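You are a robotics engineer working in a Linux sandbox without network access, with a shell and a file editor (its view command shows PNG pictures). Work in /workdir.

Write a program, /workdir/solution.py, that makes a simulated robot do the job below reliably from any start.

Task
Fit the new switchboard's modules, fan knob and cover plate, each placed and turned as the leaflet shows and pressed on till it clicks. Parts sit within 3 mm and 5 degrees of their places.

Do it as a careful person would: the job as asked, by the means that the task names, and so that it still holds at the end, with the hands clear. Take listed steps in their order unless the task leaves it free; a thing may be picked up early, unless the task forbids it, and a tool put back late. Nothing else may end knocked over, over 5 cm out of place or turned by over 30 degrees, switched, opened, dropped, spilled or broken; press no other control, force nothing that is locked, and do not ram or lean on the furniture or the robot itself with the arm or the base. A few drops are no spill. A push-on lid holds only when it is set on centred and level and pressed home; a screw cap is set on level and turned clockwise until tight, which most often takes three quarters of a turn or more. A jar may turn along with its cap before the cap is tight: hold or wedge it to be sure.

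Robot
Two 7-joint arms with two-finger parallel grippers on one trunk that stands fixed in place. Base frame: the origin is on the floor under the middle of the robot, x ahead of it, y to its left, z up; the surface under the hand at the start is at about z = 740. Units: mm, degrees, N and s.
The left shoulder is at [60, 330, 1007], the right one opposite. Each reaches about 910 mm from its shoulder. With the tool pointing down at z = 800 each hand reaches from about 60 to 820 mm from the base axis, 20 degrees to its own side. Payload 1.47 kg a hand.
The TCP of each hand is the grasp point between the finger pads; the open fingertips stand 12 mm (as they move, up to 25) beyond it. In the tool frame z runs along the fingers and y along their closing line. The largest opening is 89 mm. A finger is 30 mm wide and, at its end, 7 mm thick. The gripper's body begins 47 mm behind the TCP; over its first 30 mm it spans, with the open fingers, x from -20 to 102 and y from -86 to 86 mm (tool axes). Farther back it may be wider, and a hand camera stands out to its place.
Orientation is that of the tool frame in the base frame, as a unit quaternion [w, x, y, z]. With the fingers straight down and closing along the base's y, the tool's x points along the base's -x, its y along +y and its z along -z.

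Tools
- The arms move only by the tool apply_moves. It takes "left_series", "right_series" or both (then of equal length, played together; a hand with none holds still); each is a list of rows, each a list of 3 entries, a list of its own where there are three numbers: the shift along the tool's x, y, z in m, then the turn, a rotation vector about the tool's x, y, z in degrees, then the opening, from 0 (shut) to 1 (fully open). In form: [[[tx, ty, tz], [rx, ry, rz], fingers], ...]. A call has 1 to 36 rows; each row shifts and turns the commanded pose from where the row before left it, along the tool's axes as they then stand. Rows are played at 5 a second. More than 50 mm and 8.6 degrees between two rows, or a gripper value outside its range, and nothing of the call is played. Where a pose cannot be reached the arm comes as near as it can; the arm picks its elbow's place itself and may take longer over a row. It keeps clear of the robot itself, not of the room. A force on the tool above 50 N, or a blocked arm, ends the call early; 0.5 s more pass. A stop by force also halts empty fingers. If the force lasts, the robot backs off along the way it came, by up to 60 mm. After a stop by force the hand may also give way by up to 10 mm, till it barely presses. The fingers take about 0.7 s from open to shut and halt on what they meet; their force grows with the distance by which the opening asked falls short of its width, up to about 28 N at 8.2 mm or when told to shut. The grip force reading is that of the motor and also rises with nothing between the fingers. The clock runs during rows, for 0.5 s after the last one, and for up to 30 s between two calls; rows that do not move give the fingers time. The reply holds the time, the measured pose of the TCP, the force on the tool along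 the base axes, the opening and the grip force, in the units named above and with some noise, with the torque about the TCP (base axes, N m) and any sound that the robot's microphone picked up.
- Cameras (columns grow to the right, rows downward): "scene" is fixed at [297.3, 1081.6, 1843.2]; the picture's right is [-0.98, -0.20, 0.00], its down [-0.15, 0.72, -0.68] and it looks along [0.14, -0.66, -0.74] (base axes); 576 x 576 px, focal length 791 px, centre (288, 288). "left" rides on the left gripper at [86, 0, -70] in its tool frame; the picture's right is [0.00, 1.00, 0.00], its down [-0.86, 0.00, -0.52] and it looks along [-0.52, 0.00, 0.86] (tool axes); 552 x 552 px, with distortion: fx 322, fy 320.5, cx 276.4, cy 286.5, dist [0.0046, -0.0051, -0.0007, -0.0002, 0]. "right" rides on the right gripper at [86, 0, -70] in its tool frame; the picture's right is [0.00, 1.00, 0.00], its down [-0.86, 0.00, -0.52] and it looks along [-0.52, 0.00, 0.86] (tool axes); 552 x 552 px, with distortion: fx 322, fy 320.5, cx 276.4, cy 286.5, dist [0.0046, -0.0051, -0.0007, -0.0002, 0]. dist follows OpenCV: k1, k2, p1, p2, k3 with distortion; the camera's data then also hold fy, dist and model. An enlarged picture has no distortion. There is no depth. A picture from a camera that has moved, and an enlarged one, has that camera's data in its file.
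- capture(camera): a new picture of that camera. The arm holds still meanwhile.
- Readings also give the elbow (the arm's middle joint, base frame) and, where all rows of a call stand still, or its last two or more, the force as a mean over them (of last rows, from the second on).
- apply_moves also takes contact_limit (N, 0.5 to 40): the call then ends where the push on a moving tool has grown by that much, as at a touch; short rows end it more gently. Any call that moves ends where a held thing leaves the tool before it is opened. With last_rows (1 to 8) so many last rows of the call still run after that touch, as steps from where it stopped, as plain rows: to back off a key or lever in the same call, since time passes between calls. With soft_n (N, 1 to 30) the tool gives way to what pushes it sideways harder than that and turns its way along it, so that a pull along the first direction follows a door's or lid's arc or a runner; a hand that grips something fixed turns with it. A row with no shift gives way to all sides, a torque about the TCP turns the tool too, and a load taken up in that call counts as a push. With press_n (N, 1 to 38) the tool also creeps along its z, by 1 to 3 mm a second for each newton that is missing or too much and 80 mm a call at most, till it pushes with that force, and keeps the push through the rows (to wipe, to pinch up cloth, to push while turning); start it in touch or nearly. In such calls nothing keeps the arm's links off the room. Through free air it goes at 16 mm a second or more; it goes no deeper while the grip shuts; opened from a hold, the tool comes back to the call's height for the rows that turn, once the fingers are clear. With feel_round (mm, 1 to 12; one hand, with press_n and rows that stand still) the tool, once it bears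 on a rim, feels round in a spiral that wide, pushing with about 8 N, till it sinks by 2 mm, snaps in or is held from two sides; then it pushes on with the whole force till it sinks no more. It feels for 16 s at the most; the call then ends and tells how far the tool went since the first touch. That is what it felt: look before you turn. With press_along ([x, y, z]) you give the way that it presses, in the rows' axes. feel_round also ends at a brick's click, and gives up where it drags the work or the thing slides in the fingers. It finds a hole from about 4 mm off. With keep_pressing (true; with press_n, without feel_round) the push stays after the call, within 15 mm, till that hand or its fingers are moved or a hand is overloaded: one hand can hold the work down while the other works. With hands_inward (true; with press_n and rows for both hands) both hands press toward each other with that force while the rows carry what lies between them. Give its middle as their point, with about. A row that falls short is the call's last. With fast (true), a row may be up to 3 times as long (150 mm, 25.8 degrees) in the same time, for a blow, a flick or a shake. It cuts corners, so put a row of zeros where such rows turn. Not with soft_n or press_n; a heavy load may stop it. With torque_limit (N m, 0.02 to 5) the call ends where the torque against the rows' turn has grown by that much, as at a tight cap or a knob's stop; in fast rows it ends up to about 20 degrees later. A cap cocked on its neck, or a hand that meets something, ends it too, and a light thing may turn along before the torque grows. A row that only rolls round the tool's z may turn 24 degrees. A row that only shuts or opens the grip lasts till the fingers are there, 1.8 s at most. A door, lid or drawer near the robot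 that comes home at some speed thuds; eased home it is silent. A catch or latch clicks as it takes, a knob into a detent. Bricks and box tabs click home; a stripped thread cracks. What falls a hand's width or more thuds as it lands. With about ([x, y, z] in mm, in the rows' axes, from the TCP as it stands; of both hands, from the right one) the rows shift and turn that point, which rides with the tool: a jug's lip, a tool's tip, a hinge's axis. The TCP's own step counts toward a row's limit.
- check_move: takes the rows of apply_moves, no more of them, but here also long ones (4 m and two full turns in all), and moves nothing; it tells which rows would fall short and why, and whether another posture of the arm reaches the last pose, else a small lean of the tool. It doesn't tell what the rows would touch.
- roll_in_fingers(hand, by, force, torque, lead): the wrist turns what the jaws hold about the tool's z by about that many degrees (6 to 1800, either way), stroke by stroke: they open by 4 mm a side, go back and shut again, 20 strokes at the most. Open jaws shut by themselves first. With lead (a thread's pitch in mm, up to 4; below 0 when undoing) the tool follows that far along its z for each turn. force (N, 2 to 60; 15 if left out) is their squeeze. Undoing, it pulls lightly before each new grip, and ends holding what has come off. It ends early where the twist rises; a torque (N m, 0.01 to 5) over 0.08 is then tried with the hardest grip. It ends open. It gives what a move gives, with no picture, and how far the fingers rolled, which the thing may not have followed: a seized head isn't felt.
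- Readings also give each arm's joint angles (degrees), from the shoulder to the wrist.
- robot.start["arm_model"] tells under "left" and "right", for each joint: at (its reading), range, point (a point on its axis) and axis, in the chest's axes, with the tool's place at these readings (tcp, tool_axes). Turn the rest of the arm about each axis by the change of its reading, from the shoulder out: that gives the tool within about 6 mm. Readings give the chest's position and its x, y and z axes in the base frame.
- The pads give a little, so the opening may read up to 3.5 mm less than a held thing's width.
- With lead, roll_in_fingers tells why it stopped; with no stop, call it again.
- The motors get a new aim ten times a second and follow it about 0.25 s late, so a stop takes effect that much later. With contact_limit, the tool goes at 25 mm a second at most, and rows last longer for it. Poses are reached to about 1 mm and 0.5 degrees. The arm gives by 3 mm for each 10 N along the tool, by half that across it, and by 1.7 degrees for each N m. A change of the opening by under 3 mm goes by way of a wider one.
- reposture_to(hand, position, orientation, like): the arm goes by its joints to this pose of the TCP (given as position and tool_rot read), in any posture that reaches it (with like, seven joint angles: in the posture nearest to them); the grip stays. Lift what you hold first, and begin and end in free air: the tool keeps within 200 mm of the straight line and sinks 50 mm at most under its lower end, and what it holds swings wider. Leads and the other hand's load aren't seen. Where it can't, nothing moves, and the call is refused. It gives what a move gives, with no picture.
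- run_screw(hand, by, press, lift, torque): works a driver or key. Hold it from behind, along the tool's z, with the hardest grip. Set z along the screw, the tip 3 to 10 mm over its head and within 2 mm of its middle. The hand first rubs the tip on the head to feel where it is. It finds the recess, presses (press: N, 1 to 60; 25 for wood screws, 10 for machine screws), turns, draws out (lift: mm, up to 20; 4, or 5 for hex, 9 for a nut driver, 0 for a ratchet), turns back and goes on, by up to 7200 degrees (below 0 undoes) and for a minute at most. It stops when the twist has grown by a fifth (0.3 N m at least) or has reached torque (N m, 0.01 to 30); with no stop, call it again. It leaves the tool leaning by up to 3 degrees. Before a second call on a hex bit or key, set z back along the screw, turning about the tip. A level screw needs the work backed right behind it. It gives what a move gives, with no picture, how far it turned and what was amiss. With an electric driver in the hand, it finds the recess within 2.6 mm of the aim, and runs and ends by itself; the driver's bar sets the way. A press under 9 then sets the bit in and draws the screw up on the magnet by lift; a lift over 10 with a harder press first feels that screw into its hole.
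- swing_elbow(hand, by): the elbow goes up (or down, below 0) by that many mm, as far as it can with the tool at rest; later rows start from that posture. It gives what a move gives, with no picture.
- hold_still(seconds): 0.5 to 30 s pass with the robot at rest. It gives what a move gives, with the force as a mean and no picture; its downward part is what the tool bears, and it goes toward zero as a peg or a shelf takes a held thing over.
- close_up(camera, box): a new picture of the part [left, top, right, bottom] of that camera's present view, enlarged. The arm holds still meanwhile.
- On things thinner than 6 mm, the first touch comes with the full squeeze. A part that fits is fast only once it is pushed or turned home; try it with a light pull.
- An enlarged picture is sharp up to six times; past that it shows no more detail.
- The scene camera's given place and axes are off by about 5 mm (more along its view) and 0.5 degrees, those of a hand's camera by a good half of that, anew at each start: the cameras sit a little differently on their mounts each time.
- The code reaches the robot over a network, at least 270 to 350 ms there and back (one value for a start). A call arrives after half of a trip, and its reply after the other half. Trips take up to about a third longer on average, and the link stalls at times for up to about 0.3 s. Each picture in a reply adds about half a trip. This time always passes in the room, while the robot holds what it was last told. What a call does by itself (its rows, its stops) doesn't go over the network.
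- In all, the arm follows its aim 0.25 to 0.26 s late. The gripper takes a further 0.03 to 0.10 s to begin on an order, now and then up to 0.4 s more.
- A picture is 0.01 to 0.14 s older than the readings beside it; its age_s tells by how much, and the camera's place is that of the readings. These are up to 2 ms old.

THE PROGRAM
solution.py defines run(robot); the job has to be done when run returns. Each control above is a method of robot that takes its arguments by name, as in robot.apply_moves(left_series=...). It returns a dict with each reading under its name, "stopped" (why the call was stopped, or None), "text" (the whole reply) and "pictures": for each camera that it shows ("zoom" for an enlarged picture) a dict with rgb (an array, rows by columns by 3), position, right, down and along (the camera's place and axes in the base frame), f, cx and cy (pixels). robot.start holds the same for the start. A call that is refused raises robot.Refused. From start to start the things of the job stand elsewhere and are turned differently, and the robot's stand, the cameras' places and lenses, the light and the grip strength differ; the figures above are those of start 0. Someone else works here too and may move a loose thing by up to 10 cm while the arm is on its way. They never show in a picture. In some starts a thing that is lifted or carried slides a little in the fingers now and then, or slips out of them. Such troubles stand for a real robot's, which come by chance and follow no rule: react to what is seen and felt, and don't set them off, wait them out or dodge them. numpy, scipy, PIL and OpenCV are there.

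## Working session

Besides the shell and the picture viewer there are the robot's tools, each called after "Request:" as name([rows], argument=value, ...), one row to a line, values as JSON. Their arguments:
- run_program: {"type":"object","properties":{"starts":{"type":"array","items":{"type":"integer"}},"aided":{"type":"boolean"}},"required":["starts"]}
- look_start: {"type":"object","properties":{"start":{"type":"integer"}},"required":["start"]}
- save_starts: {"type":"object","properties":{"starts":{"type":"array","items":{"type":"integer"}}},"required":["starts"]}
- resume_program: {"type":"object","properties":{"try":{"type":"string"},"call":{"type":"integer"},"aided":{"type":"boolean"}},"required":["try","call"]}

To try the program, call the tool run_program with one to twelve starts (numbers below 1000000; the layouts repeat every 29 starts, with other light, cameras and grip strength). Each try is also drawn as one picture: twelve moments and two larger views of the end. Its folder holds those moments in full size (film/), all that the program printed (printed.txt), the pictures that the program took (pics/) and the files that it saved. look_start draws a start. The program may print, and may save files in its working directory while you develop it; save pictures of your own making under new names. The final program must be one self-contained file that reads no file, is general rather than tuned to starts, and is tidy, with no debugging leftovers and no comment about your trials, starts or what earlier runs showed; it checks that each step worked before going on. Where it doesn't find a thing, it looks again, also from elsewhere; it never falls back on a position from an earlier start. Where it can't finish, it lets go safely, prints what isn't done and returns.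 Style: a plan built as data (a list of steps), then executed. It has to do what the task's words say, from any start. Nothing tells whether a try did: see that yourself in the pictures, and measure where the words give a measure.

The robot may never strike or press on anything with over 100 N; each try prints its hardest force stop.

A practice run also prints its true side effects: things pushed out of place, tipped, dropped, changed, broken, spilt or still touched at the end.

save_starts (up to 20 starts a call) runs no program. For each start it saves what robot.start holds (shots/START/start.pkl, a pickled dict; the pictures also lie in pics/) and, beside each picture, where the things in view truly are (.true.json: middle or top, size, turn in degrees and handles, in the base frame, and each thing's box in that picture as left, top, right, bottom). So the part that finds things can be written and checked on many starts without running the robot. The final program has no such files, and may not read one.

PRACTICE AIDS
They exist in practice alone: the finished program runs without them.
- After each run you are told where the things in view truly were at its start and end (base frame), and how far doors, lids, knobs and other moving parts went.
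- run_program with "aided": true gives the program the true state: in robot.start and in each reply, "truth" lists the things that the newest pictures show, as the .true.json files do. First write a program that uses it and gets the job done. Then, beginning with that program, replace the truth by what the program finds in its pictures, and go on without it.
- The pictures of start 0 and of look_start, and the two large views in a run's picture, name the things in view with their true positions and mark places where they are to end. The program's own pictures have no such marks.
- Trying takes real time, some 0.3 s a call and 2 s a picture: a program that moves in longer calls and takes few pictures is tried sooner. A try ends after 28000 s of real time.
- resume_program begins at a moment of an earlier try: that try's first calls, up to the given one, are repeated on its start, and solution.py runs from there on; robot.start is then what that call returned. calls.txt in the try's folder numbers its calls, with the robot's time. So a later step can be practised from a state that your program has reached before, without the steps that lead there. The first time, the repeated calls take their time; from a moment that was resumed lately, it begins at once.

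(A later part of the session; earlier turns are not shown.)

Request:
run_program(starts=[0], aided=true)

```text
start 0: the program ran to its end; ended at 814 s after 469 calls; force stops 0; side effects: none; picture: runs/017_start0/film.png
truly, at the start (base frame, mm): grid box middle [586.0, 72.0, 767.0], turned -91.0 degrees; rocker module middle [470.0, -213.0, 760.0], turned 107.0 degrees; rocker module middle [395.0, -403.0, 756.0], turned 128.0 degrees; rocker module middle [544.0, -173.0, 760.0], turned -155.0 degrees; rocker module middle [747.0, -398.0, 756.0], turned -40.0 degrees; regulator module middle [624.0, -177.0, 764.0], turned -26.0 degrees; indicator module middle [371.0, -194.0, 756.0], turned 30.0 degrees; socket module middle [608.0, -284.0, 759.0], turned 9.0 degrees; power module middle [729.0, -311.0, 756.0], turned 142.0 degrees; charger module middle [433.0, 59.0, 755.0], turned -126.0 degrees; blank module middle [523.0, -339.0, 759.0], turned 149.0 degrees; fan knob middle [720.0, -84.0, 747.0], turned 173.0 degrees; cover plate middle [519.0, 429.0, 756.0], turned -162.0 degrees; module tray middle [565.0, -240.0, 745.0], turned -90.0 degrees; cover tray middle [541.0, 376.0, 746.0], turned -84.0 degrees
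truly, at the end (base frame, mm): grid box middle [587.0, 72.0, 767.0], turned -91.0 degrees; rocker module middle [622.0, 127.0, 790.0], turned -91.0 degrees; rocker module middle [622.0, 82.0, 790.0], turned -91.0 degrees; rocker module middle [622.0, 105.0, 790.0], turned -91.0 degrees; rocker module middle [621.0, 60.0, 790.0], turned -91.0 degrees; regulator module middle [620.0, 26.0, 794.0], turned -91.0 degrees; indicator module middle [553.0, 129.0, 790.0], turned -91.0 degrees; socket module middle [552.0, 95.0, 789.0], turned -91.0 degrees; power module middle [552.0, 61.0, 790.0], turned -91.0 degrees; charger module middle [552.0, 39.0, 789.0], turned -91.0 degrees; blank module middle [552.0, 16.0, 789.0], turned 89.0 degrees; fan knob middle [620.0, 26.0, 811.0], turned -87.0 degrees; cover plate middle [587.0, 72.0, 798.0], turned 89.0 degrees; cover tray middle [541.0, 376.0, 746.0], turned -84.0 degrees; module tray middle [565.0, -240.0, 745.0], turned -90.0 degrees
r SHORT to [622.2  22.7 877.3 118.8  24. ] off [ 1.1  0.4  5.1  0.1 -0.1] F [-0.3 -0.8 -0.1] gap 25.9  [[4.0, 50.1, 34.2, 67.8, -1.8, 68.2, -90.6]]
430  750.8   inhand p90 shift [-0.6 -0.1 -0.2] turn [ 0.  -0.4 -1.4]  | err [-0.7  1.3 -0.5] y-5.7 tilt0
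431  750.8   box p91 [586.5  72.  793.9] y-91.0 t0.3 sup0.95  | err [-0.7  0.  -0.1] y-0.0 tilt0
433  755.7    move r ok to [622.1  24.5 849.  117.8  24.4] off [ 0.1 -0.3 -1.7 -0.3  0.1] F [ 0.1  0.4 -0.1] gap 25.9  
434  757.6    move r stop to [622.1  23.6 840.  118.   24.4] off [-0.2 -0.1  2.8 -0.4  0.2] F [0.2 0.  0.1] gap 25.9  
435  758.8    grip 32 gap 32.4 
439  764.1    grip 0 gap 0.1 
440  768.3    SOUND heard: snap
440  768.3    move r stop to [619.6  25.2 834.3 118.8   0. ] off [-0.4  1.4  9.1  0.2  0.1] F [-0.5  0.6  1.5] gap 0.1 heard: snap 
441  769.7 STEP 11 cover
442  769.7    cannot left [586.4  72.  837.  -91.   -0.1] short: row 7, 8 (row 7: the arm would meet the other arm; short by 29.0 mm and 8.0 degrees; no clear posture reaches the last pose from here; it does with the tool turned by [0.0, -15.0, 0.0] degrees about the base axes)
443  769.7    cannot left [586.6  72.1 837.   89.   -0.1] short: row 6, 7 (row 6: the arm would meet the other arm; short by 27.0 mm and 5.0 degrees; no clear posture reaches the last pose from here; it does with the tool turned by [0.0, -15.0, 0.0] degrees about the base axes)
444  769.7  plan cover [518.6 429.  750. ] y18.1 t0.3 left w23 pick [517. 428. 777.  18.  12.] place [586.  74. 821. -91.  12.] seat
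449  779.2   cover p92 [518.9 429.1 751.2] y18.0 t0.2  | err [-0.1  0.1 -0.8] y180.0 tilt0
451  784.3    move l ok to [515.7 430.3 778.4  18.   12.1] off [ 0.9 -0.1 -1.1 -0.1 -0.6] F [ 1.   0.  -0.4] gap 37.9  
452  785.7    grip 0 gap 23.2 
456  791.4   inhand p93 shift [-0.2  0.  -1.3] turn [ 0.2  0.2 -0.1]  | err [-0.3  0.4 -0.4] y-179.9 tilt1
457  791.4   box p94 [586.7  72.2 794. ] y-91.0 t0.3 sup0.86  | err [-0.4  0.3  0. ] y0.0 tilt0
459  797.0    move l ok to [586.4  74.2 841.9 -91.3  11.7] off [-0.1 -0.4 -0.8  0.1  0.2] F [-0.6  0.  -0.3] gap 23.2  
460  798.6    move l ok to [586.8  74.1 834.9 -91.1  11.7] off [ 0.5 -1.1 -0.2 -0.   0.2] F [ 0.5 -0.6 -0.9] gap 23.2  
461  799.9    grip 29 gap 29.9 
465  804.1    grip 0 gap 0.0 
466  808.3    SOUND heard: snap
466  808.3    move l stop to [586.2  73.8 818.5 -90.8   0. ] off [ 0.3 -1.2  8.3 -0.2  0. ] F [-1.  -0.3 -0.3] gap 0.0 heard: snap 
All parts are fitted.
real 1435 s, cpu 179 s, 94 pictures
```

```bash
cd /workdir; ls; wc -l src/*.py; cat runs/017_start0/printed.txt | wc
```

```text
base.py
build.py
dev.py
dump.py
exp.py
fit.py
hooks.py
mont.py
mv.py
pics
runs
shots
solution.py
src
start0
stitch.py
tmp
util.py
   76 src/a_head.py
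  138 src/b_shapes.py
  257 src/c_vision.py
  183 src/d_hand.py
  118 src/e_bench.py
  161 src/f_finding.py
  145 src/g_planning.py
  365 src/h_job.py
 1443 total
    271    5622   29367
```

```bash
cd /workdir; cat src/a_head.py src/b_shapes.py
```

```text
"""Fits the switchboard's modules, fan knob and cover plate as the leaflet shows.

The hand cameras are calibrated on the box, and every thing is found by matching its shape to the
pictures. Each part is gripped by its face, set into the mouth of its place, let go, and only then
pressed home with the fingertips: a part that clicks while it is gripped can lever others out.
Lengths are in mm and angles in degrees; a pose is a 4 x 4 matrix in the base frame.
"""
import copy
import functools
import itertools
import math
from dataclasses import dataclass

import cv2
import numpy as np
from scipy.ndimage import map_coordinates
from scipy.optimize import least_squares
from scipy.spatial import ConvexHull
from scipy.spatial.transform import Rotation


class Trouble(Exception):
    """A step did not go as planned, but can be tried again."""


class Failure(Exception):
    """The job cannot be finished."""


# ---------------------------------------------------------------- poses

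def pose(position=(0, 0, 0), yaw=0.0, pitch=0.0, roll=0.0):
    matrix = np.eye(4)
    matrix[:3, :3] = Rotation.from_euler("ZYX", [yaw, pitch, roll], degrees=True).as_matrix()
    matrix[:3, 3] = position
    return matrix


def nudge(change):
    """The pose of a shift (first three numbers) and a rotation vector (last three)."""
    matrix = np.eye(4)
    matrix[:3, :3] = Rotation.from_rotvec(np.array(change[3:], float), degrees=True).as_matrix()
    matrix[:3, 3] = change[:3]
    return matrix


def inverse(matrix):
    return np.linalg.inv(matrix)


def carry(matrix, points):
    return np.asarray(points, float) @ matrix[:3, :3].T + matrix[:3, 3]


def yaw_of(matrix):
    return math.degrees(math.atan2(matrix[1, 0], matrix[0, 0]))


def wrap(angle):
    return (angle + 180) % 360 - 180


def heading_vector(angle):
    return np.array([math.cos(math.radians(angle)), math.sin(math.radians(angle)), 0.0])


def apart(a, b):
    """Distance and angle between two poses."""
    turn = Rotation.from_matrix(a[:3, :3].T @ b[:3, :3]).magnitude()
    return float(np.linalg.norm(a[:3, 3] - b[:3, 3])), math.degrees(turn)


def span(limit, step):
    return np.arange(-round(limit / step), round(limit / step) + 1) * step


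# ---------------------------------------------------------------- shapes
# A shape is a list of convex solids from the bottom up. Its y axis points to the board's TOP.

class Solid:
    def __init__(self, outline, low, high, paint, slope=0.0):
        self.paint = paint
        self.flat = high - low < 0.2
        self.corners = np.array([(x, y, z) for x, y in outline for z in (low, high + slope * y)], float)
        self.planes = np.unique(ConvexHull(self.corners).equations.round(6), axis=0)

    def moved(self, matrix):
        other = Solid.__new__(Solid)
        normals = self.planes[:, :3] @ matrix[:3, :3].T
        other.paint, other.flat, other.corners = self.paint, self.flat, carry(matrix, self.corners)
        other.planes = np.column_stack([normals, self.planes[:, 3] - normals @ matrix[:3, 3]])
        return other

    def distance(self, points):
        """How far the nearest of the points is outside (never more than it truly is)."""
        return float((self.planes[:, :3] @ points.T + self.planes[:, 3:]).max(axis=0).min())


def block(width, length, low, high, paint=None, x=0.0, y=0.0, slope=0.0):
    outline = [(x + i * width / 2, y + j * length / 2) for i, j in ((-1, -1), (1, -1), (1, 1), (-1, 1))]
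    return Solid(outline, low, high, paint, slope)


def disc(diameter, low, high, paint, x=0.0, y=0.0):
    outline = [(x, y) + heading_vector(a)[:2] * diameter / 2 for a in range(0, 360, 15)]
    return Solid(outline, low, high, paint)


def placed(shape, matrix):
    return [solid.moved(matrix) for solid in shape]


def corners_of(shape):
    return np.concatenate([solid.corners for solid in shape])


PITCH, ROW, BODY, FACE, BOX_HEIGHT, TRAY_FLOOR, TRAY_RIM = 22.5, 34.5, 20.0, 28.9, 54.0, 4.0, 11.5


@dataclass(frozen=True)
class Kind:
    shape: list          # as it is seen
    bulk: list           # as it stands in the way
    widths: tuple        # between the fingers, when they close along its x or its y
    waist: float         # the height at which they hold it
    top: float           # the height at which they press it
    let_go: tuple        # the least and the most that it may be above its seat when they let go
    turns: tuple = (0,)  # yaws at which it looks and fits the same


def module(units, paint, details, top=FACE, turns=(0,)):
    width = units * PITCH - 0.65
    shape = [block(width - 2.5, 39.7, 0, BODY + 0.3, "dark"), block(width, 44.55, BODY + 0.3, FACE, paint)] + details
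    return Kind(shape, [solid for solid in shape if not solid.flat], (width, 44.55), 25.0, top, (10, 17), turns)


def cover_frame(low, high):
    return ([block(44, 147, low, high, "gold", x=x) for x in (-90.5, 90.5)]
            + [block(225, length, low, high, "gold", y=y) for y, length in ((-65.5, 16), (0, 23), (65.5, 16))])


def dots(paint, *spots):
    return [disc(size, FACE, FACE + 0.1, paint, x, y) for x, y, size in spots]


def paddle(paint, dash):
    return [block(18.1, 39.6, FACE, 30.8, paint, slope=-0.057), block(8.9, 2.9, 32.3, 32.4, dash, y=-14.65)]


KNOB = disc(26.3, 0, 14.9, "grey")
KINDS = {
    "rocker": module(1, "light", paddle("light", "dark"), 31.5),
    "power": module(1, "light", paddle("red", "light"), 31.5),
    "indicator": module(1, "light", [block(14.85, 29.8, FACE, 30.9, "orange")], 31.5, (0, 180)),
    "charger": module(1, "dark", [block(6.7, 14.7, FACE, FACE + 0.1, "light"),
                                  block(4.4, 12.45, FACE + 0.1, FACE + 0.2, "blue")], turns=(0, 180)),
    "blank": module(1, "light", [], turns=(0, 180)),
    "socket": module(2, "light", dots("dark", (0, 10.75, 7.5), (-8.5, -1, 4.7), (8.5, -1, 4.7),
                                      (-9.5, -11.55, 5.9), (9.5, -11.55, 5.9))),
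    "regulator": module(2, "light", dots("red", (0, 17.9, 3.9)) + dots("dark", (12.65, -12.65, 2.3), (0, -17.9, 2.9))
                        + [disc(5.9, FACE, 38.3, "grey")]),
    "knob": Kind([KNOB, block(2.05, 9.7, 14.9, 15, "light", y=7.45)], [KNOB], (26.3, 26.3), 11.0, 15.0, (5, 8)),
    "cover": Kind(cover_frame(7.3, 7.8), cover_frame(0, 8), (None, 23.0), 6.0, 8.0, (5, 16), (0, 180)),
}
PARTS = [kind for kind in KINDS if kind != "cover"]


def leaflet_part(depth, paint):
    """The leaflet, which leans back from its lower edge, as far as this depth."""
    return Solid([(-210, 0), (210, 0), (210, depth), (-210, depth)], 0, 3, paint, slope=1.72)


LEAFLET = leaflet_part(155, "light")
BOX_BASE = block(290, 200, -BOX_HEIGHT, -38)
BOX_ARROW = block(44, 30, -38, -37, y=86)
BOX_HOUSING = block(222.3, 144.5, -38, -0.2, "light")


@dataclass(frozen=True)
class Step:
    """A part and its place: x and y from the middle of the box's top, z of the part's underside."""
    kind: str
    place: tuple


def slot(kind, row, first, units=1):
    return Step(kind, ((first + units / 2 - 3) * PITCH, row * ROW, -BODY))


PLAN = [
    slot("rocker", 1, 0), slot("rocker", 1, 1), slot("rocker", 1, 2), slot("rocker", 1, 3),
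    slot("regulator", 1, 4, 2),
    slot("socket", -1, 1, 2), slot("indicator", -1, 0),
    slot("power", -1, 3),
    slot("blank", -1, 5), slot("charger", -1, 4),
    Step("knob", (2 * PITCH, ROW, FACE - BODY)),
    Step("cover", (0.0, 0.0, 0.0)),
]


def standing_out(step):
    """What shows of a fitted part, in the box's frame."""
    shape = KINDS[step.kind].shape
    return placed(shape[1:] if step.place[2] < 0 else shape, pose(step.place))


def box_shape(done):
    """The box with the parts of these steps in it."""
    holes = [block(KINDS[step.kind].widths[0] - 1.95, 40.85, -0.1, 0, "dark", *step.place[:2])
             for step in PLAN if step.place[2] < 0 and step not in done]
    parts = sorted((solid for step in done for solid in standing_out(step)), key=lambda s: s.corners[:, 2].min())
    return [BOX_HOUSING, block(218.2, 140.1, -0.2, -0.1, "grey")] + holes + parts
```

```bash
cd /workdir; cat src/c_vision.py src/d_hand.py
```

```text
# ---------------------------------------------------------------- pictures

CAMERA_ON_TOOL = np.array([[0, -0.8557, -0.5175, 86], [1, 0, 0, 0], [0, -0.5175, 0.8557, -70], [0, 0, 0, 1]])
# What a pixel counts for a paint, if it looks: light, dark, red, golden, or like the table or a tray.
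GAINS = {
    "light": (1, -0.6, -1, -1, -1), "dark": (-0.6, 1, -1, -1, -0.8), "grey": (0.8, 0.8, -1, -1, -1),
    "red": (-0.3, -1, 1.3, -1, -0.3), "orange": (0, -0.8, -0.5, 0.3, 0.8), "blue": (0, 0.5, -1, -1, 1),
    "gold": (-0.2, -1, -1, 1, -1), "wood": (-0.8, -0.8, 0, 0, 0.8),
    "around": (-0.7, -0.3, -0.7, -0.7, 0), "nothing": (0, 0, 0, 0, 0),
}
# In which of a picture's tones a paint differs from what lies round it, and to which side.
CONTRASTS = {"light": (0, 1), "dark": (1, -1), "grey": (1, -1), "red": (0, -1), "orange": (0, -1),
             "blue": (0, -1), "gold": (2, 1)}


def ramp(values, low, high):
    return np.clip((values - low) / (high - low), 0, 1)


def level_grid(centre, cells, cell):
    """Points on a level square, x along its columns."""
    x, y = np.meshgrid(*[np.arange(-cells, cells + 1) * cell] * 2)
    return np.dstack([x, y, 0 * x]) + centre


class Picture:
    def __init__(self, data, hand_pose, mount, tint, covered_by):
        """hand_pose is the tool's pose, mount and tint the camera's errors, covered_by the solids in its way."""
        self.data, self.hand_pose = data, hand_pose
        self.pose = hand_pose @ CAMERA_ON_TOOL @ nudge(mount)
        self.size = data["rgb"].shape[0]
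        rgb = np.minimum(data["rgb"] * (tint.max() / tint), 255).astype(np.float32)
        red, green, blue = np.moveaxis(cv2.GaussianBlur(rgb, (0, 0), 0.8), 2, 0)
        least, most = rgb.min(axis=2), rgb.max(axis=2)
        warmth, golden = (red - blue) / (most + 8), (green - (red + blue) / 2) / (most + 10)
        self.tones = np.stack([least, most + 1.5 * (most - least), green * np.clip(1 + 8 * golden, 0.3, 2.5)])
        warm, cool = ramp(warmth, 0.11, 0.23), ramp(-warmth, 0.2, 0.33)
        ground = most[(warm + cool > 0.9) & (most > 40)]
        brightness = most / (np.median(ground) if ground.size > 5000 else 130)
        warm, cool = warm * ramp(brightness, 0.22, 0.42), cool * ramp(brightness, 0.22, 0.42)
        light, neutral = ramp(brightness, 0.52, 0.87), 1 - warm - cool
        reddish, gold = warm * ramp(-golden, 0.14, 0.22), warm * ramp(golden, 0.04, 0.08)
        self.looks = np.dstack([neutral * light, neutral * (1 - light), reddish, gold]).astype(np.float32)
        self.ground = np.dstack([(warm - gold) * (brightness > 0.5), cool]).astype(np.float32)
        self.clear = np.ones(most.shape, np.uint8)
        self.blank_out(covered_by, margin=1)

    def blank_out(self, solids, margin):
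        for solid in solids:
            hull = self.hull(solid.corners)[1].astype(np.int32)
            cv2.fillConvexPoly(self.clear, hull, 0)
            cv2.polylines(self.clear, [hull], True, 0, 2 * margin)

    def project(self, points):
        local = (np.asarray(points, float) - self.pose[:3, 3]) @ self.pose[:3, :3]
        depth = np.maximum(local[..., 2], 5)
        x, y = local[..., 0] / depth, local[..., 1] / depth
        if "dist" in self.data:
            k1, k2, p1, p2, k3 = self.data["dist"]
            r2 = np.minimum(x * x + y * y, 2)
            gain = 1 + k1 * r2 + k2 * r2 ** 2 + k3 * r2 ** 3
            x, y = x * gain + 2 * p1 * x * y + p2 * (r2 + 2 * x * x), y * gain + p1 * (r2 + 2 * y * y) + 2 * p2 * x * y
        f = self.data["f"]
        return np.stack([self.data["cx"] + f * x, self.data["cy"] + self.data.get("fy", f) * y], axis=-1)

    def hull(self, corners):
        """The corners that make a convex solid's outline, and their pixels."""
        pixels = self.project(corners)
        order = cv2.convexHull(pixels.astype(np.float32), returnPoints=False)[:, 0]
        return corners[order], pixels[order]

    def shows(self, pixels, border=2):
        inside = ((pixels > border) & (pixels < self.size - border)).all(axis=-1)
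        index = np.clip(pixels, 0, self.size - 1).astype(int)
        return inside & (self.clear[index[..., 1], index[..., 0]] > 0)

    def pixels_per_mm(self, point):
        return self.data["f"] / max(carry(inverse(self.pose), point)[2], 20)

    def onto_plane(self, points, z):
        """Where the camera sees these points on the level plane at z."""
        eye = self.pose[:3, 3]
        return eye + (points - eye) * ((z - eye[2]) / (points[..., 2:] - eye[2]))

    def from_above(self, layers, centre, cells, cell):
        """Layers of the picture on level_grid(centre, cells, cell), and where they are known."""
        pixels = self.project(level_grid(centre, cells, cell)).astype(np.float32)
        layers = cv2.GaussianBlur(layers, (0, 0), max(0.4 * cell * self.pixels_per_mm(centre), 0.3))
        known = self.shows(pixels).astype(np.float32)
        return cv2.remap(layers, pixels - 0.5, None, cv2.INTER_LINEAR) * known[..., None], known

    def back_to_front(self, shape, at):
        from_top = (self.pose[:3, 3] - at[:3, 3]) @ at[:3, 2] > shape[0].corners[:, 2].max()
        return shape if from_top else shape[::-1]


# ---------------------------------------------------------------- matching shapes by their colours

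def draw(picture, shape, at, centre, cells, cell, rim):
    """The gains of a shape as the picture would show it on level_grid(centre, cells, cell)."""
    paints = ["nothing", "around"] + [solid.paint for solid in picture.back_to_front(shape, at)]
    canvas = np.zeros((4 * cells + 2,) * 2, np.uint8)
    for number, solid in enumerate(picture.back_to_front(shape, at), 2):
        flat = (picture.onto_plane(carry(at, solid.corners), centre[2]) - centre)[:, :2] * 2 / cell + 2 * cells + 0.5
        cv2.fillConvexPoly(canvas, cv2.convexHull((flat * 16).astype(np.int32)), number, shift=4)
    grown = cv2.dilate(canvas, np.ones((2 * round(2 * rim / cell) + 1,) * 2, np.uint8))
    canvas[(grown > 0) & (canvas == 0)] = 1
    gains = np.array([GAINS[paint] for paint in paints], np.float32)[canvas]
    return cv2.resize(gains, None, fx=0.5, fy=0.5, interpolation=cv2.INTER_AREA)


def match(picture, guesses, centre, within, radius, cell, rim=2.0):
    """Slides each guess (label, shape, pose) over the level plane through centre.

    Returns (score in mm2, share of the highest possible score, label, pose) for each, best first.
    """
    cells, slack = math.ceil(radius / cell), math.ceil(within / cell)
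    looks, known = picture.from_above(picture.looks, centre, cells + slack, cell)
    results = []
    for label, shape, at in guesses:
        gains = draw(picture, shape, at, centre, cells, cell, rim)
        scores = cv2.matchTemplate(looks, np.ascontiguousarray(gains[..., :4] - gains[..., 4:]), cv2.TM_CCORR)
        scores += cv2.matchTemplate(known, np.ascontiguousarray(gains[..., 4]), cv2.TM_CCORR)
        _, best, _, (column, row) = cv2.minMaxLoc(scores)
        shift = pose(((column - slack) * cell, (row - slack) * cell, 0))
        results.append((best * cell ** 2, best / gains.max(axis=2).sum(), label, shift @ at))
    return sorted(results, key=lambda result: -result[0])


# ---------------------------------------------------------------- fitting shapes to edges

@dataclass
class Outline:
    """Points on a shape's visible edges, with the way out of their solid in the picture."""
    points: np.ndarray
    normals: np.ndarray
    tones: np.ndarray
    signs: np.ndarray
    solids: np.ndarray


def within_hull(pixels, hull, margin):
    sides = np.roll(hull, -1, axis=0) - hull
    normals = np.column_stack([sides[:, 1], -sides[:, 0]]) / (np.linalg.norm(sides, axis=1)[:, None] + 1e-9)
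    return (pixels @ normals.T - (hull * normals).sum(axis=1)).max(axis=1) < margin


def outline(picture, shape, at, spacing=1.5, hidden_by=()):
    order = picture.back_to_front(shape, at)
    hulls = [picture.hull(carry(at, solid.corners)) for solid in order]
    others = [picture.hull(solid.corners)[1] for solid in hidden_by]
    margin = 0.6 * picture.pixels_per_mm(at[:3, 3])
    pieces = []
    for number, (solid, (corners, hull)) in enumerate(zip(order, hulls)):
        ends = np.roll(corners, -1, axis=0)
        marks = np.r_[0, np.cumsum(np.linalg.norm(ends - corners, axis=1))]
        count = max(10, int(marks[-1] / spacing))
        along = (np.arange(count) + 0.5) * marks[-1] / count
        side = np.searchsorted(marks, along) - 1
        points = corners[side] + (ends - corners)[side] * ((along - marks[side]) / np.diff(marks)[side])[:, None]
        way = (np.roll(hull, -1, axis=0) - hull)[side]
        normals = np.column_stack([way[:, 1], -way[:, 0]]) / (np.linalg.norm(way, axis=1)[:, None] + 1e-9)
        pixels = picture.project(points)
        keep = picture.shows(pixels, 4)
        rivals = [h for n, (s, (_, h)) in enumerate(zip(order, hulls))
                  if n > number or (n < number and s.paint == solid.paint and not solid.flat and not s.flat)]
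        for rival in rivals + others:
            keep &= ~within_hull(pixels + normals * margin, rival, 0.3 * margin)
        label = np.tile([*CONTRASTS[solid.paint], shape.index(solid)], (keep.sum(), 1))
        pieces.append((points[keep], normals[keep], *label.T))
    return Outline(*[np.concatenate(column) for column in zip(*pieces)])


def find_edges(picture, edges, reach):
    """For each point of an outline: the pixel of the best edge within reach, and its contrast."""
    offsets = span(reach + 2, 0.5)
    pixels = picture.project(edges.points)
    across = edges.normals[:, ::-1] * (1, -1)
    profile = 0
    for aside in (-1.5, 0, 1.5):
        at = (pixels + aside * across)[:, None] + edges.normals[:, None] * offsets[:, None] - 0.5
        layer = np.broadcast_to(edges.tones[:, None], at.shape[:2])
        profile = profile + map_coordinates(picture.tones, [layer, at[..., 1], at[..., 0]], order=1, mode="nearest") / 3
    inner, outer, offsets = profile[:, :-6], profile[:, 6:], offsets[3:-3]
    step = edges.signs[:, None] * (inner - outer)
    contrast = step / (inner + outer + 30)
    best = (np.minimum(contrast, 0.05 + 0.3 * contrast) * np.exp(-0.5 * (offsets / reach) ** 2)).argmax(axis=1)
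    each = np.arange(len(best))
    weights = np.clip(step - 0.5 * step[each, best, None], 0, None) * (abs(offsets - offsets[best, None]) <= 2.5)
    offset = (weights * offsets).sum(axis=1) / (weights.sum(axis=1) + 1e-9)
    return pixels + edges.normals * offset[:, None], np.clip(contrast[each, best], 0, None)


@dataclass
class Fit:
    pose: np.ndarray
    support: float       # share of the outline that lies on an edge in the picture
    evidence: float      # the length that does, less the length that does not
    supports: dict       # that share for each solid


def refine(picture, shape, at, freedom, reaches, pivot=None, spacing=1.5, hidden_by=()):
    """Pulls a shape onto the picture's edges; freedom is how far it is likely to shift and turn about pivot."""
    pivot = at if pivot is None else pivot
    scale = picture.pixels_per_mm(at[:3, 3])
    tolerance = max(0.35 * scale, 0.8)
    stiffness = np.diag(1 / np.maximum(freedom, 1e-4) ** 2)
    total, now = np.zeros(6), at
    for reach in reaches:
        edges = outline(picture, shape, now, spacing, hidden_by)
        if len(edges.points) < 12:
            return Fit(at, 0.0, 0.0, {})
        found, contrast = find_edges(picture, edges, max(reach * scale, 2))
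        pixels = picture.project(edges.points)
        misses = ((found - pixels) * edges.normals).sum(axis=1)
        slopes = np.column_stack([
            ((picture.project(carry(pivot @ nudge(0.1 * unit) @ inverse(pivot), edges.points)) - pixels) * edges.normals).sum(axis=1) / 0.1
            for unit in np.eye(6)])
        trust = ramp(contrast, 0.02, 0.12) * [0.1 if shape[n].paint == "grey" else 1 for n in edges.solids]
        change = np.zeros(6)
        for width in np.geomspace(max(reach * scale, tolerance), max(reach * scale / 4, tolerance / 2), 6):
            weights = trust / (1 + ((misses - slopes @ change) / width) ** 2) ** 2 / (3 * tolerance ** 2)
            normal = slopes.T @ (slopes * weights[:, None]) + stiffness
            change = np.linalg.solve(normal, slopes.T @ (weights * misses) - stiffness @ total)
        total += change
        now = pivot @ nudge(total) @ inverse(pivot) @ at
    held = (abs(misses - slopes @ change) < 1.5 * tolerance) & (contrast > 0.04)
    return Fit(now, float(held.mean()), float((2 * held - 1).sum() * spacing),
               {int(n): float(held[edges.solids == n].mean()) for n in set(edges.solids)})


def scan(picture, shape, at, ranges, grain, pivot=None, spacing=2.5, hidden_by=(), keep=1):
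    """Tries all shifts and turns about pivot in ranges; returns the poses whose outlines meet the most edges."""
    pivot = at if pivot is None else pivot
    edges = outline(picture, shape, at, spacing, hidden_by)
    if len(edges.points) < 12:
        return [at]
    blur = max(0.5 * grain * picture.pixels_per_mm(at[:3, 3]), 0.7)
    tones = np.stack([cv2.GaussianBlur(tone, (0, 0), blur) for tone in picture.tones])
    local = carry(inverse(pivot), edges.points)
    shifts = np.array(list(itertools.product(*ranges[:3])), float)
    changes, scores = [], []
    for turn in itertools.product(*ranges[3:]):
        pixels = picture.project(carry(pivot, carry(nudge((0, 0, 0, *turn)), local) + shifts[:, None]))
        inner, outer = [np.clip(pixels + side * blur * edges.normals, 0, picture.size - 1).astype(int) for side in (-1, 1)]
        inner, outer = [tones[edges.tones, index[..., 1], index[..., 0]] for index in (inner, outer)]
        contrast = edges.signs * (inner - outer) / (inner + outer + 30)
        scores.append((np.clip(contrast, -0.05, 0.15) * picture.shows(pixels)).mean(axis=1))
        changes.append(np.column_stack([shifts, np.tile(turn, (len(shifts), 1))]))
    changes, scores, best = np.concatenate(changes), np.concatenate(scores), []
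    for _ in range(keep):
        change = changes[scores.argmax()]
        best.append(pivot @ nudge(change) @ inverse(pivot) @ at)
        scores[np.linalg.norm((changes - change) * (1, 1, 1, 0.3, 0.3, 0.3), axis=1) < 3 * grain] = -1
    return best


# ---------------------------------------------------------------- a hand
# An aim is (x, y, z, heading, lean): the camera's side of the hand faces the heading, and the fingers
# lean toward it about their closing line.

FULL_OPENING, ARM_LENGTH, WRIST_BACK, WRIST_ASIDE = 88.7, 648.8, 247.0, 76.0
PALM = block(64, 124, -70, -46)


def tool_pose(aim):
    return pose(aim[:3], aim[3], -aim[4], 180)


def raised(aim, by):
    return np.array(aim, float) + (0, 0, by, 0, 0)


def fingertip(gap):
    """How far the fingertips stand beyond the TCP; they swing on links 55 mm long."""
    return math.sqrt(55 ** 2 - (35.5 - (FULL_OPENING - gap) / 2) ** 2) - 29.85


def finger_solids(gap):
    tip = fingertip(gap)
    return [block(31, thickness, tip - start - 30, tip - start, "dark", y=side * (gap + thickness) / 2)
            for side in (-1, 1) for start, thickness in ((0, 8), (22, 18), (50, 42))]


def between(start, end, step, turn):
    """The aims on the straight way from start to end, without start."""
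    change = np.asarray(end, float) - start
    count = max(1, math.ceil(np.linalg.norm(change[:3]) / step), math.ceil(np.linalg.norm(change[3:]) / turn))
    return [start + change * (n + 1) / count for n in range(count)]


def sounds(reply):
    return " ".join(line for line in reply["text"].splitlines() if line.startswith("heard"))


class Hand:
    def __init__(self, robot, side):
        self.robot, self.side = robot, side
        model = robot.start["arm_model"][side]
        self.shoulder = np.add(model["point"][0], robot.start["chest position"])
        self.reply, self.heard = robot.start, ""
        self.opening = min(self.gap, FULL_OPENING)
        self.mount, self.tint, self.camera_shifts = np.zeros(6), np.ones(3), []
        self.commanded = self.measured
        wound = -model["at"][6] * np.dot(model["axis"][6], np.array(model["tool_axes"])[2])
        self.aim = self.aim_of(self.commanded, self.bearing(self.commanded[:3, 3]) + wound)

    @property
    def gap(self):
        return self.reply[self.side + "_finger_gap"]

    @property
    def measured(self):
        w, x, y, z = self.reply[self.side + "_tool_rot"]
        matrix = pose(self.reply[self.side + "_position"])
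        matrix[:3, :3] = Rotation.from_quat([x, y, z, w]).as_matrix()
        return matrix

    @staticmethod
    def aim_of(matrix, near_heading):
        heading = math.degrees(math.atan2(matrix[0, 1], -matrix[1, 1]))
        lean = math.degrees(math.atan2(matrix[2, 0], -matrix[2, 2]))
        return np.r_[matrix[:3, 3], near_heading + wrap(heading - near_heading), lean]

    def bearing(self, point):
        return math.degrees(math.atan2(point[1] - self.shoulder[1], point[0] - self.shoulder[0]))

    def twist(self, aim):
        """How far the wrist is turned from the middle of its range."""
        return wrap(aim[3] - self.bearing(carry(tool_pose(aim), (0, 0, -WRIST_BACK))))

    def unwound(self, aim):
        """The same aim, with its heading counted the way that the wrist can turn."""
        aim = np.array(aim, float)
        aim[3] = self.bearing(carry(tool_pose(aim), (0, 0, -WRIST_BACK))) + self.twist(aim)
        return aim

    def spare_reach(self, aim):
        x, y, z = carry(inverse(tool_pose(aim)), self.shoulder)
        return ARM_LENGTH - math.hypot(z + WRIST_BACK, math.hypot(x, y) - WRIST_ASIDE)

    def comfortable(self, aim, spare):
        """Is the aim well within the arm's reach, not too close in, and away from the wrist's stop?"""
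        wrist = carry(tool_pose(aim), (0, 0, -WRIST_BACK))
        return self.spare_reach(aim) > spare and wrist[0] > 230 and abs(self.twist(aim)) < 150

    def rows(self, aims):
        rows, last = [], self.commanded
        for aim in aims:
            change, last = inverse(last) @ tool_pose(aim), tool_pose(aim)
            turn = Rotation.from_matrix(change[:3, :3]).as_rotvec(degrees=True)
            rows.append([(change[:3, 3] / 1000).tolist(), turn.tolist(), float(self.opening / FULL_OPENING)])
        return rows

    def can_follow(self, waypoints):
        """Asks the robot whether the arm gets through these aims."""
        aims = []
        for waypoint in waypoints:
            aims += between(aims[-1] if aims else self.aim, waypoint, 1000, 45)
        try:
            text = self.robot.check_move(**{self.side + "_series": self.rows(aims[:36])})["text"]
        except self.robot.Refused:
            return False
        return "would fall short" not in text

    def listen(self, reply):
        self.reply = reply
        self.heard += sounds(reply)

    def move(self, *waypoints, step=45.0, touch=None):
        """Goes through the aims; with touch, only until it pushes with that force. True if it got there."""
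        start, aims = self.aim, []
        for waypoint in waypoints:
            aims += between(aims[-1] if aims else start, waypoint, step, 7.5)
        options = {"contact_limit": touch} if touch else {}
        for first in range(0, len(aims), 36):
            some = aims[first:first + 36]
            self.listen(self.robot.apply_moves(**{self.side + "_series": self.rows(some)}, **options))
            self.aim, self.commanded = some[-1], tool_pose(some[-1])
            off, turned = apart(self.commanded, self.measured)
            if self.reply["stopped"] and touch and len(waypoints) == 1:
                way = (aims[-1] - start) / max(np.linalg.norm((aims[-1] - start)[:3]), 1e-6)
                self.aim = start + way * ((self.measured[:3, 3] - start[:3]) @ way[:3])
                self.commanded = tool_pose(self.aim)
                if apart(self.commanded, self.measured)[0] < 4:
                    return False
            elif not self.reply["stopped"] and (touch or (off < 4 and turned < 2)):
                continue
            self.take_stock()
            return False
        return True

    def miss(self):
        """By how much friction keeps the hand beside its aim, in x, y and heading."""
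        return np.clip(self.aim - self.aim_of(self.measured, self.aim[3]), -2.5, 2.5) * (1, 1, 0, 1, 0)

    def holds(self, width):
        return -4.5 < self.gap - width < 2

    def take_stock(self):
        """After a stop or a shortfall, the hand's aim is where it stands."""
        self.commanded = self.measured
        self.aim = self.aim_of(self.commanded, self.unwound(self.aim_of(self.commanded, 0))[3])

    def open_to(self, opening):
        self.opening = min(opening, FULL_OPENING)
        self.listen(self.robot.apply_moves(**{self.side + "_series": [[[0, 0, 0], [0, 0, 0], float(self.opening / FULL_OPENING)]]}))

    def picture(self, data):
        camera = pose(data["position"])
        camera[:3, :3] = Rotation.from_matrix(np.column_stack([data["right"], data["down"], data["along"]])).as_matrix()
        hand_pose = camera @ inverse(CAMERA_ON_TOOL)
        # The camera's place is finer than the TCP's reading, but is given with an offset of its own.
        if len(self.camera_shifts) < 6:
            self.camera_shifts.append(hand_pose[:3, 3] - self.measured[:3, 3])
        hand_pose[:3, 3] -= np.mean(self.camera_shifts, axis=0)
        return Picture(data, hand_pose, self.mount, self.tint, placed(finger_solids(self.gap) + [PALM], hand_pose))

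    def look(self):
        return self.picture(self.robot.capture(camera=self.side)["pictures"][self.side])

    def view_from(self, matrix):
        """The camera's pose, with the tool at this pose."""
        return matrix @ CAMERA_ON_TOOL @ nudge(self.mount)

    def pixel_of(self, point, matrix):
        x, y, z = carry(inverse(self.view_from(matrix)), point)
        lens, z = self.robot.start["pictures"][self.side], max(z, 5)
        return np.array([lens["cx"] + lens["f"] * x / z, lens["cy"] + lens["f"] * y / z]), lens["f"] / z

    def look_at(self, point, radius):
        """An enlarged picture of what lies within radius of a point."""
        size = self.robot.start["pictures"][self.side]["rgb"].shape[0]
        pixel, scale = self.pixel_of(point, self.measured)
        half = float(np.clip(radius * scale, size / 12, size / 2 - 1))
        u, v = np.clip(pixel, half, size - half).tolist()
        reply = self.robot.close_up(camera=self.side, box=[u - half, v - half, u + half, v + half])
        return self.picture(reply["pictures"]["zoom"])
```

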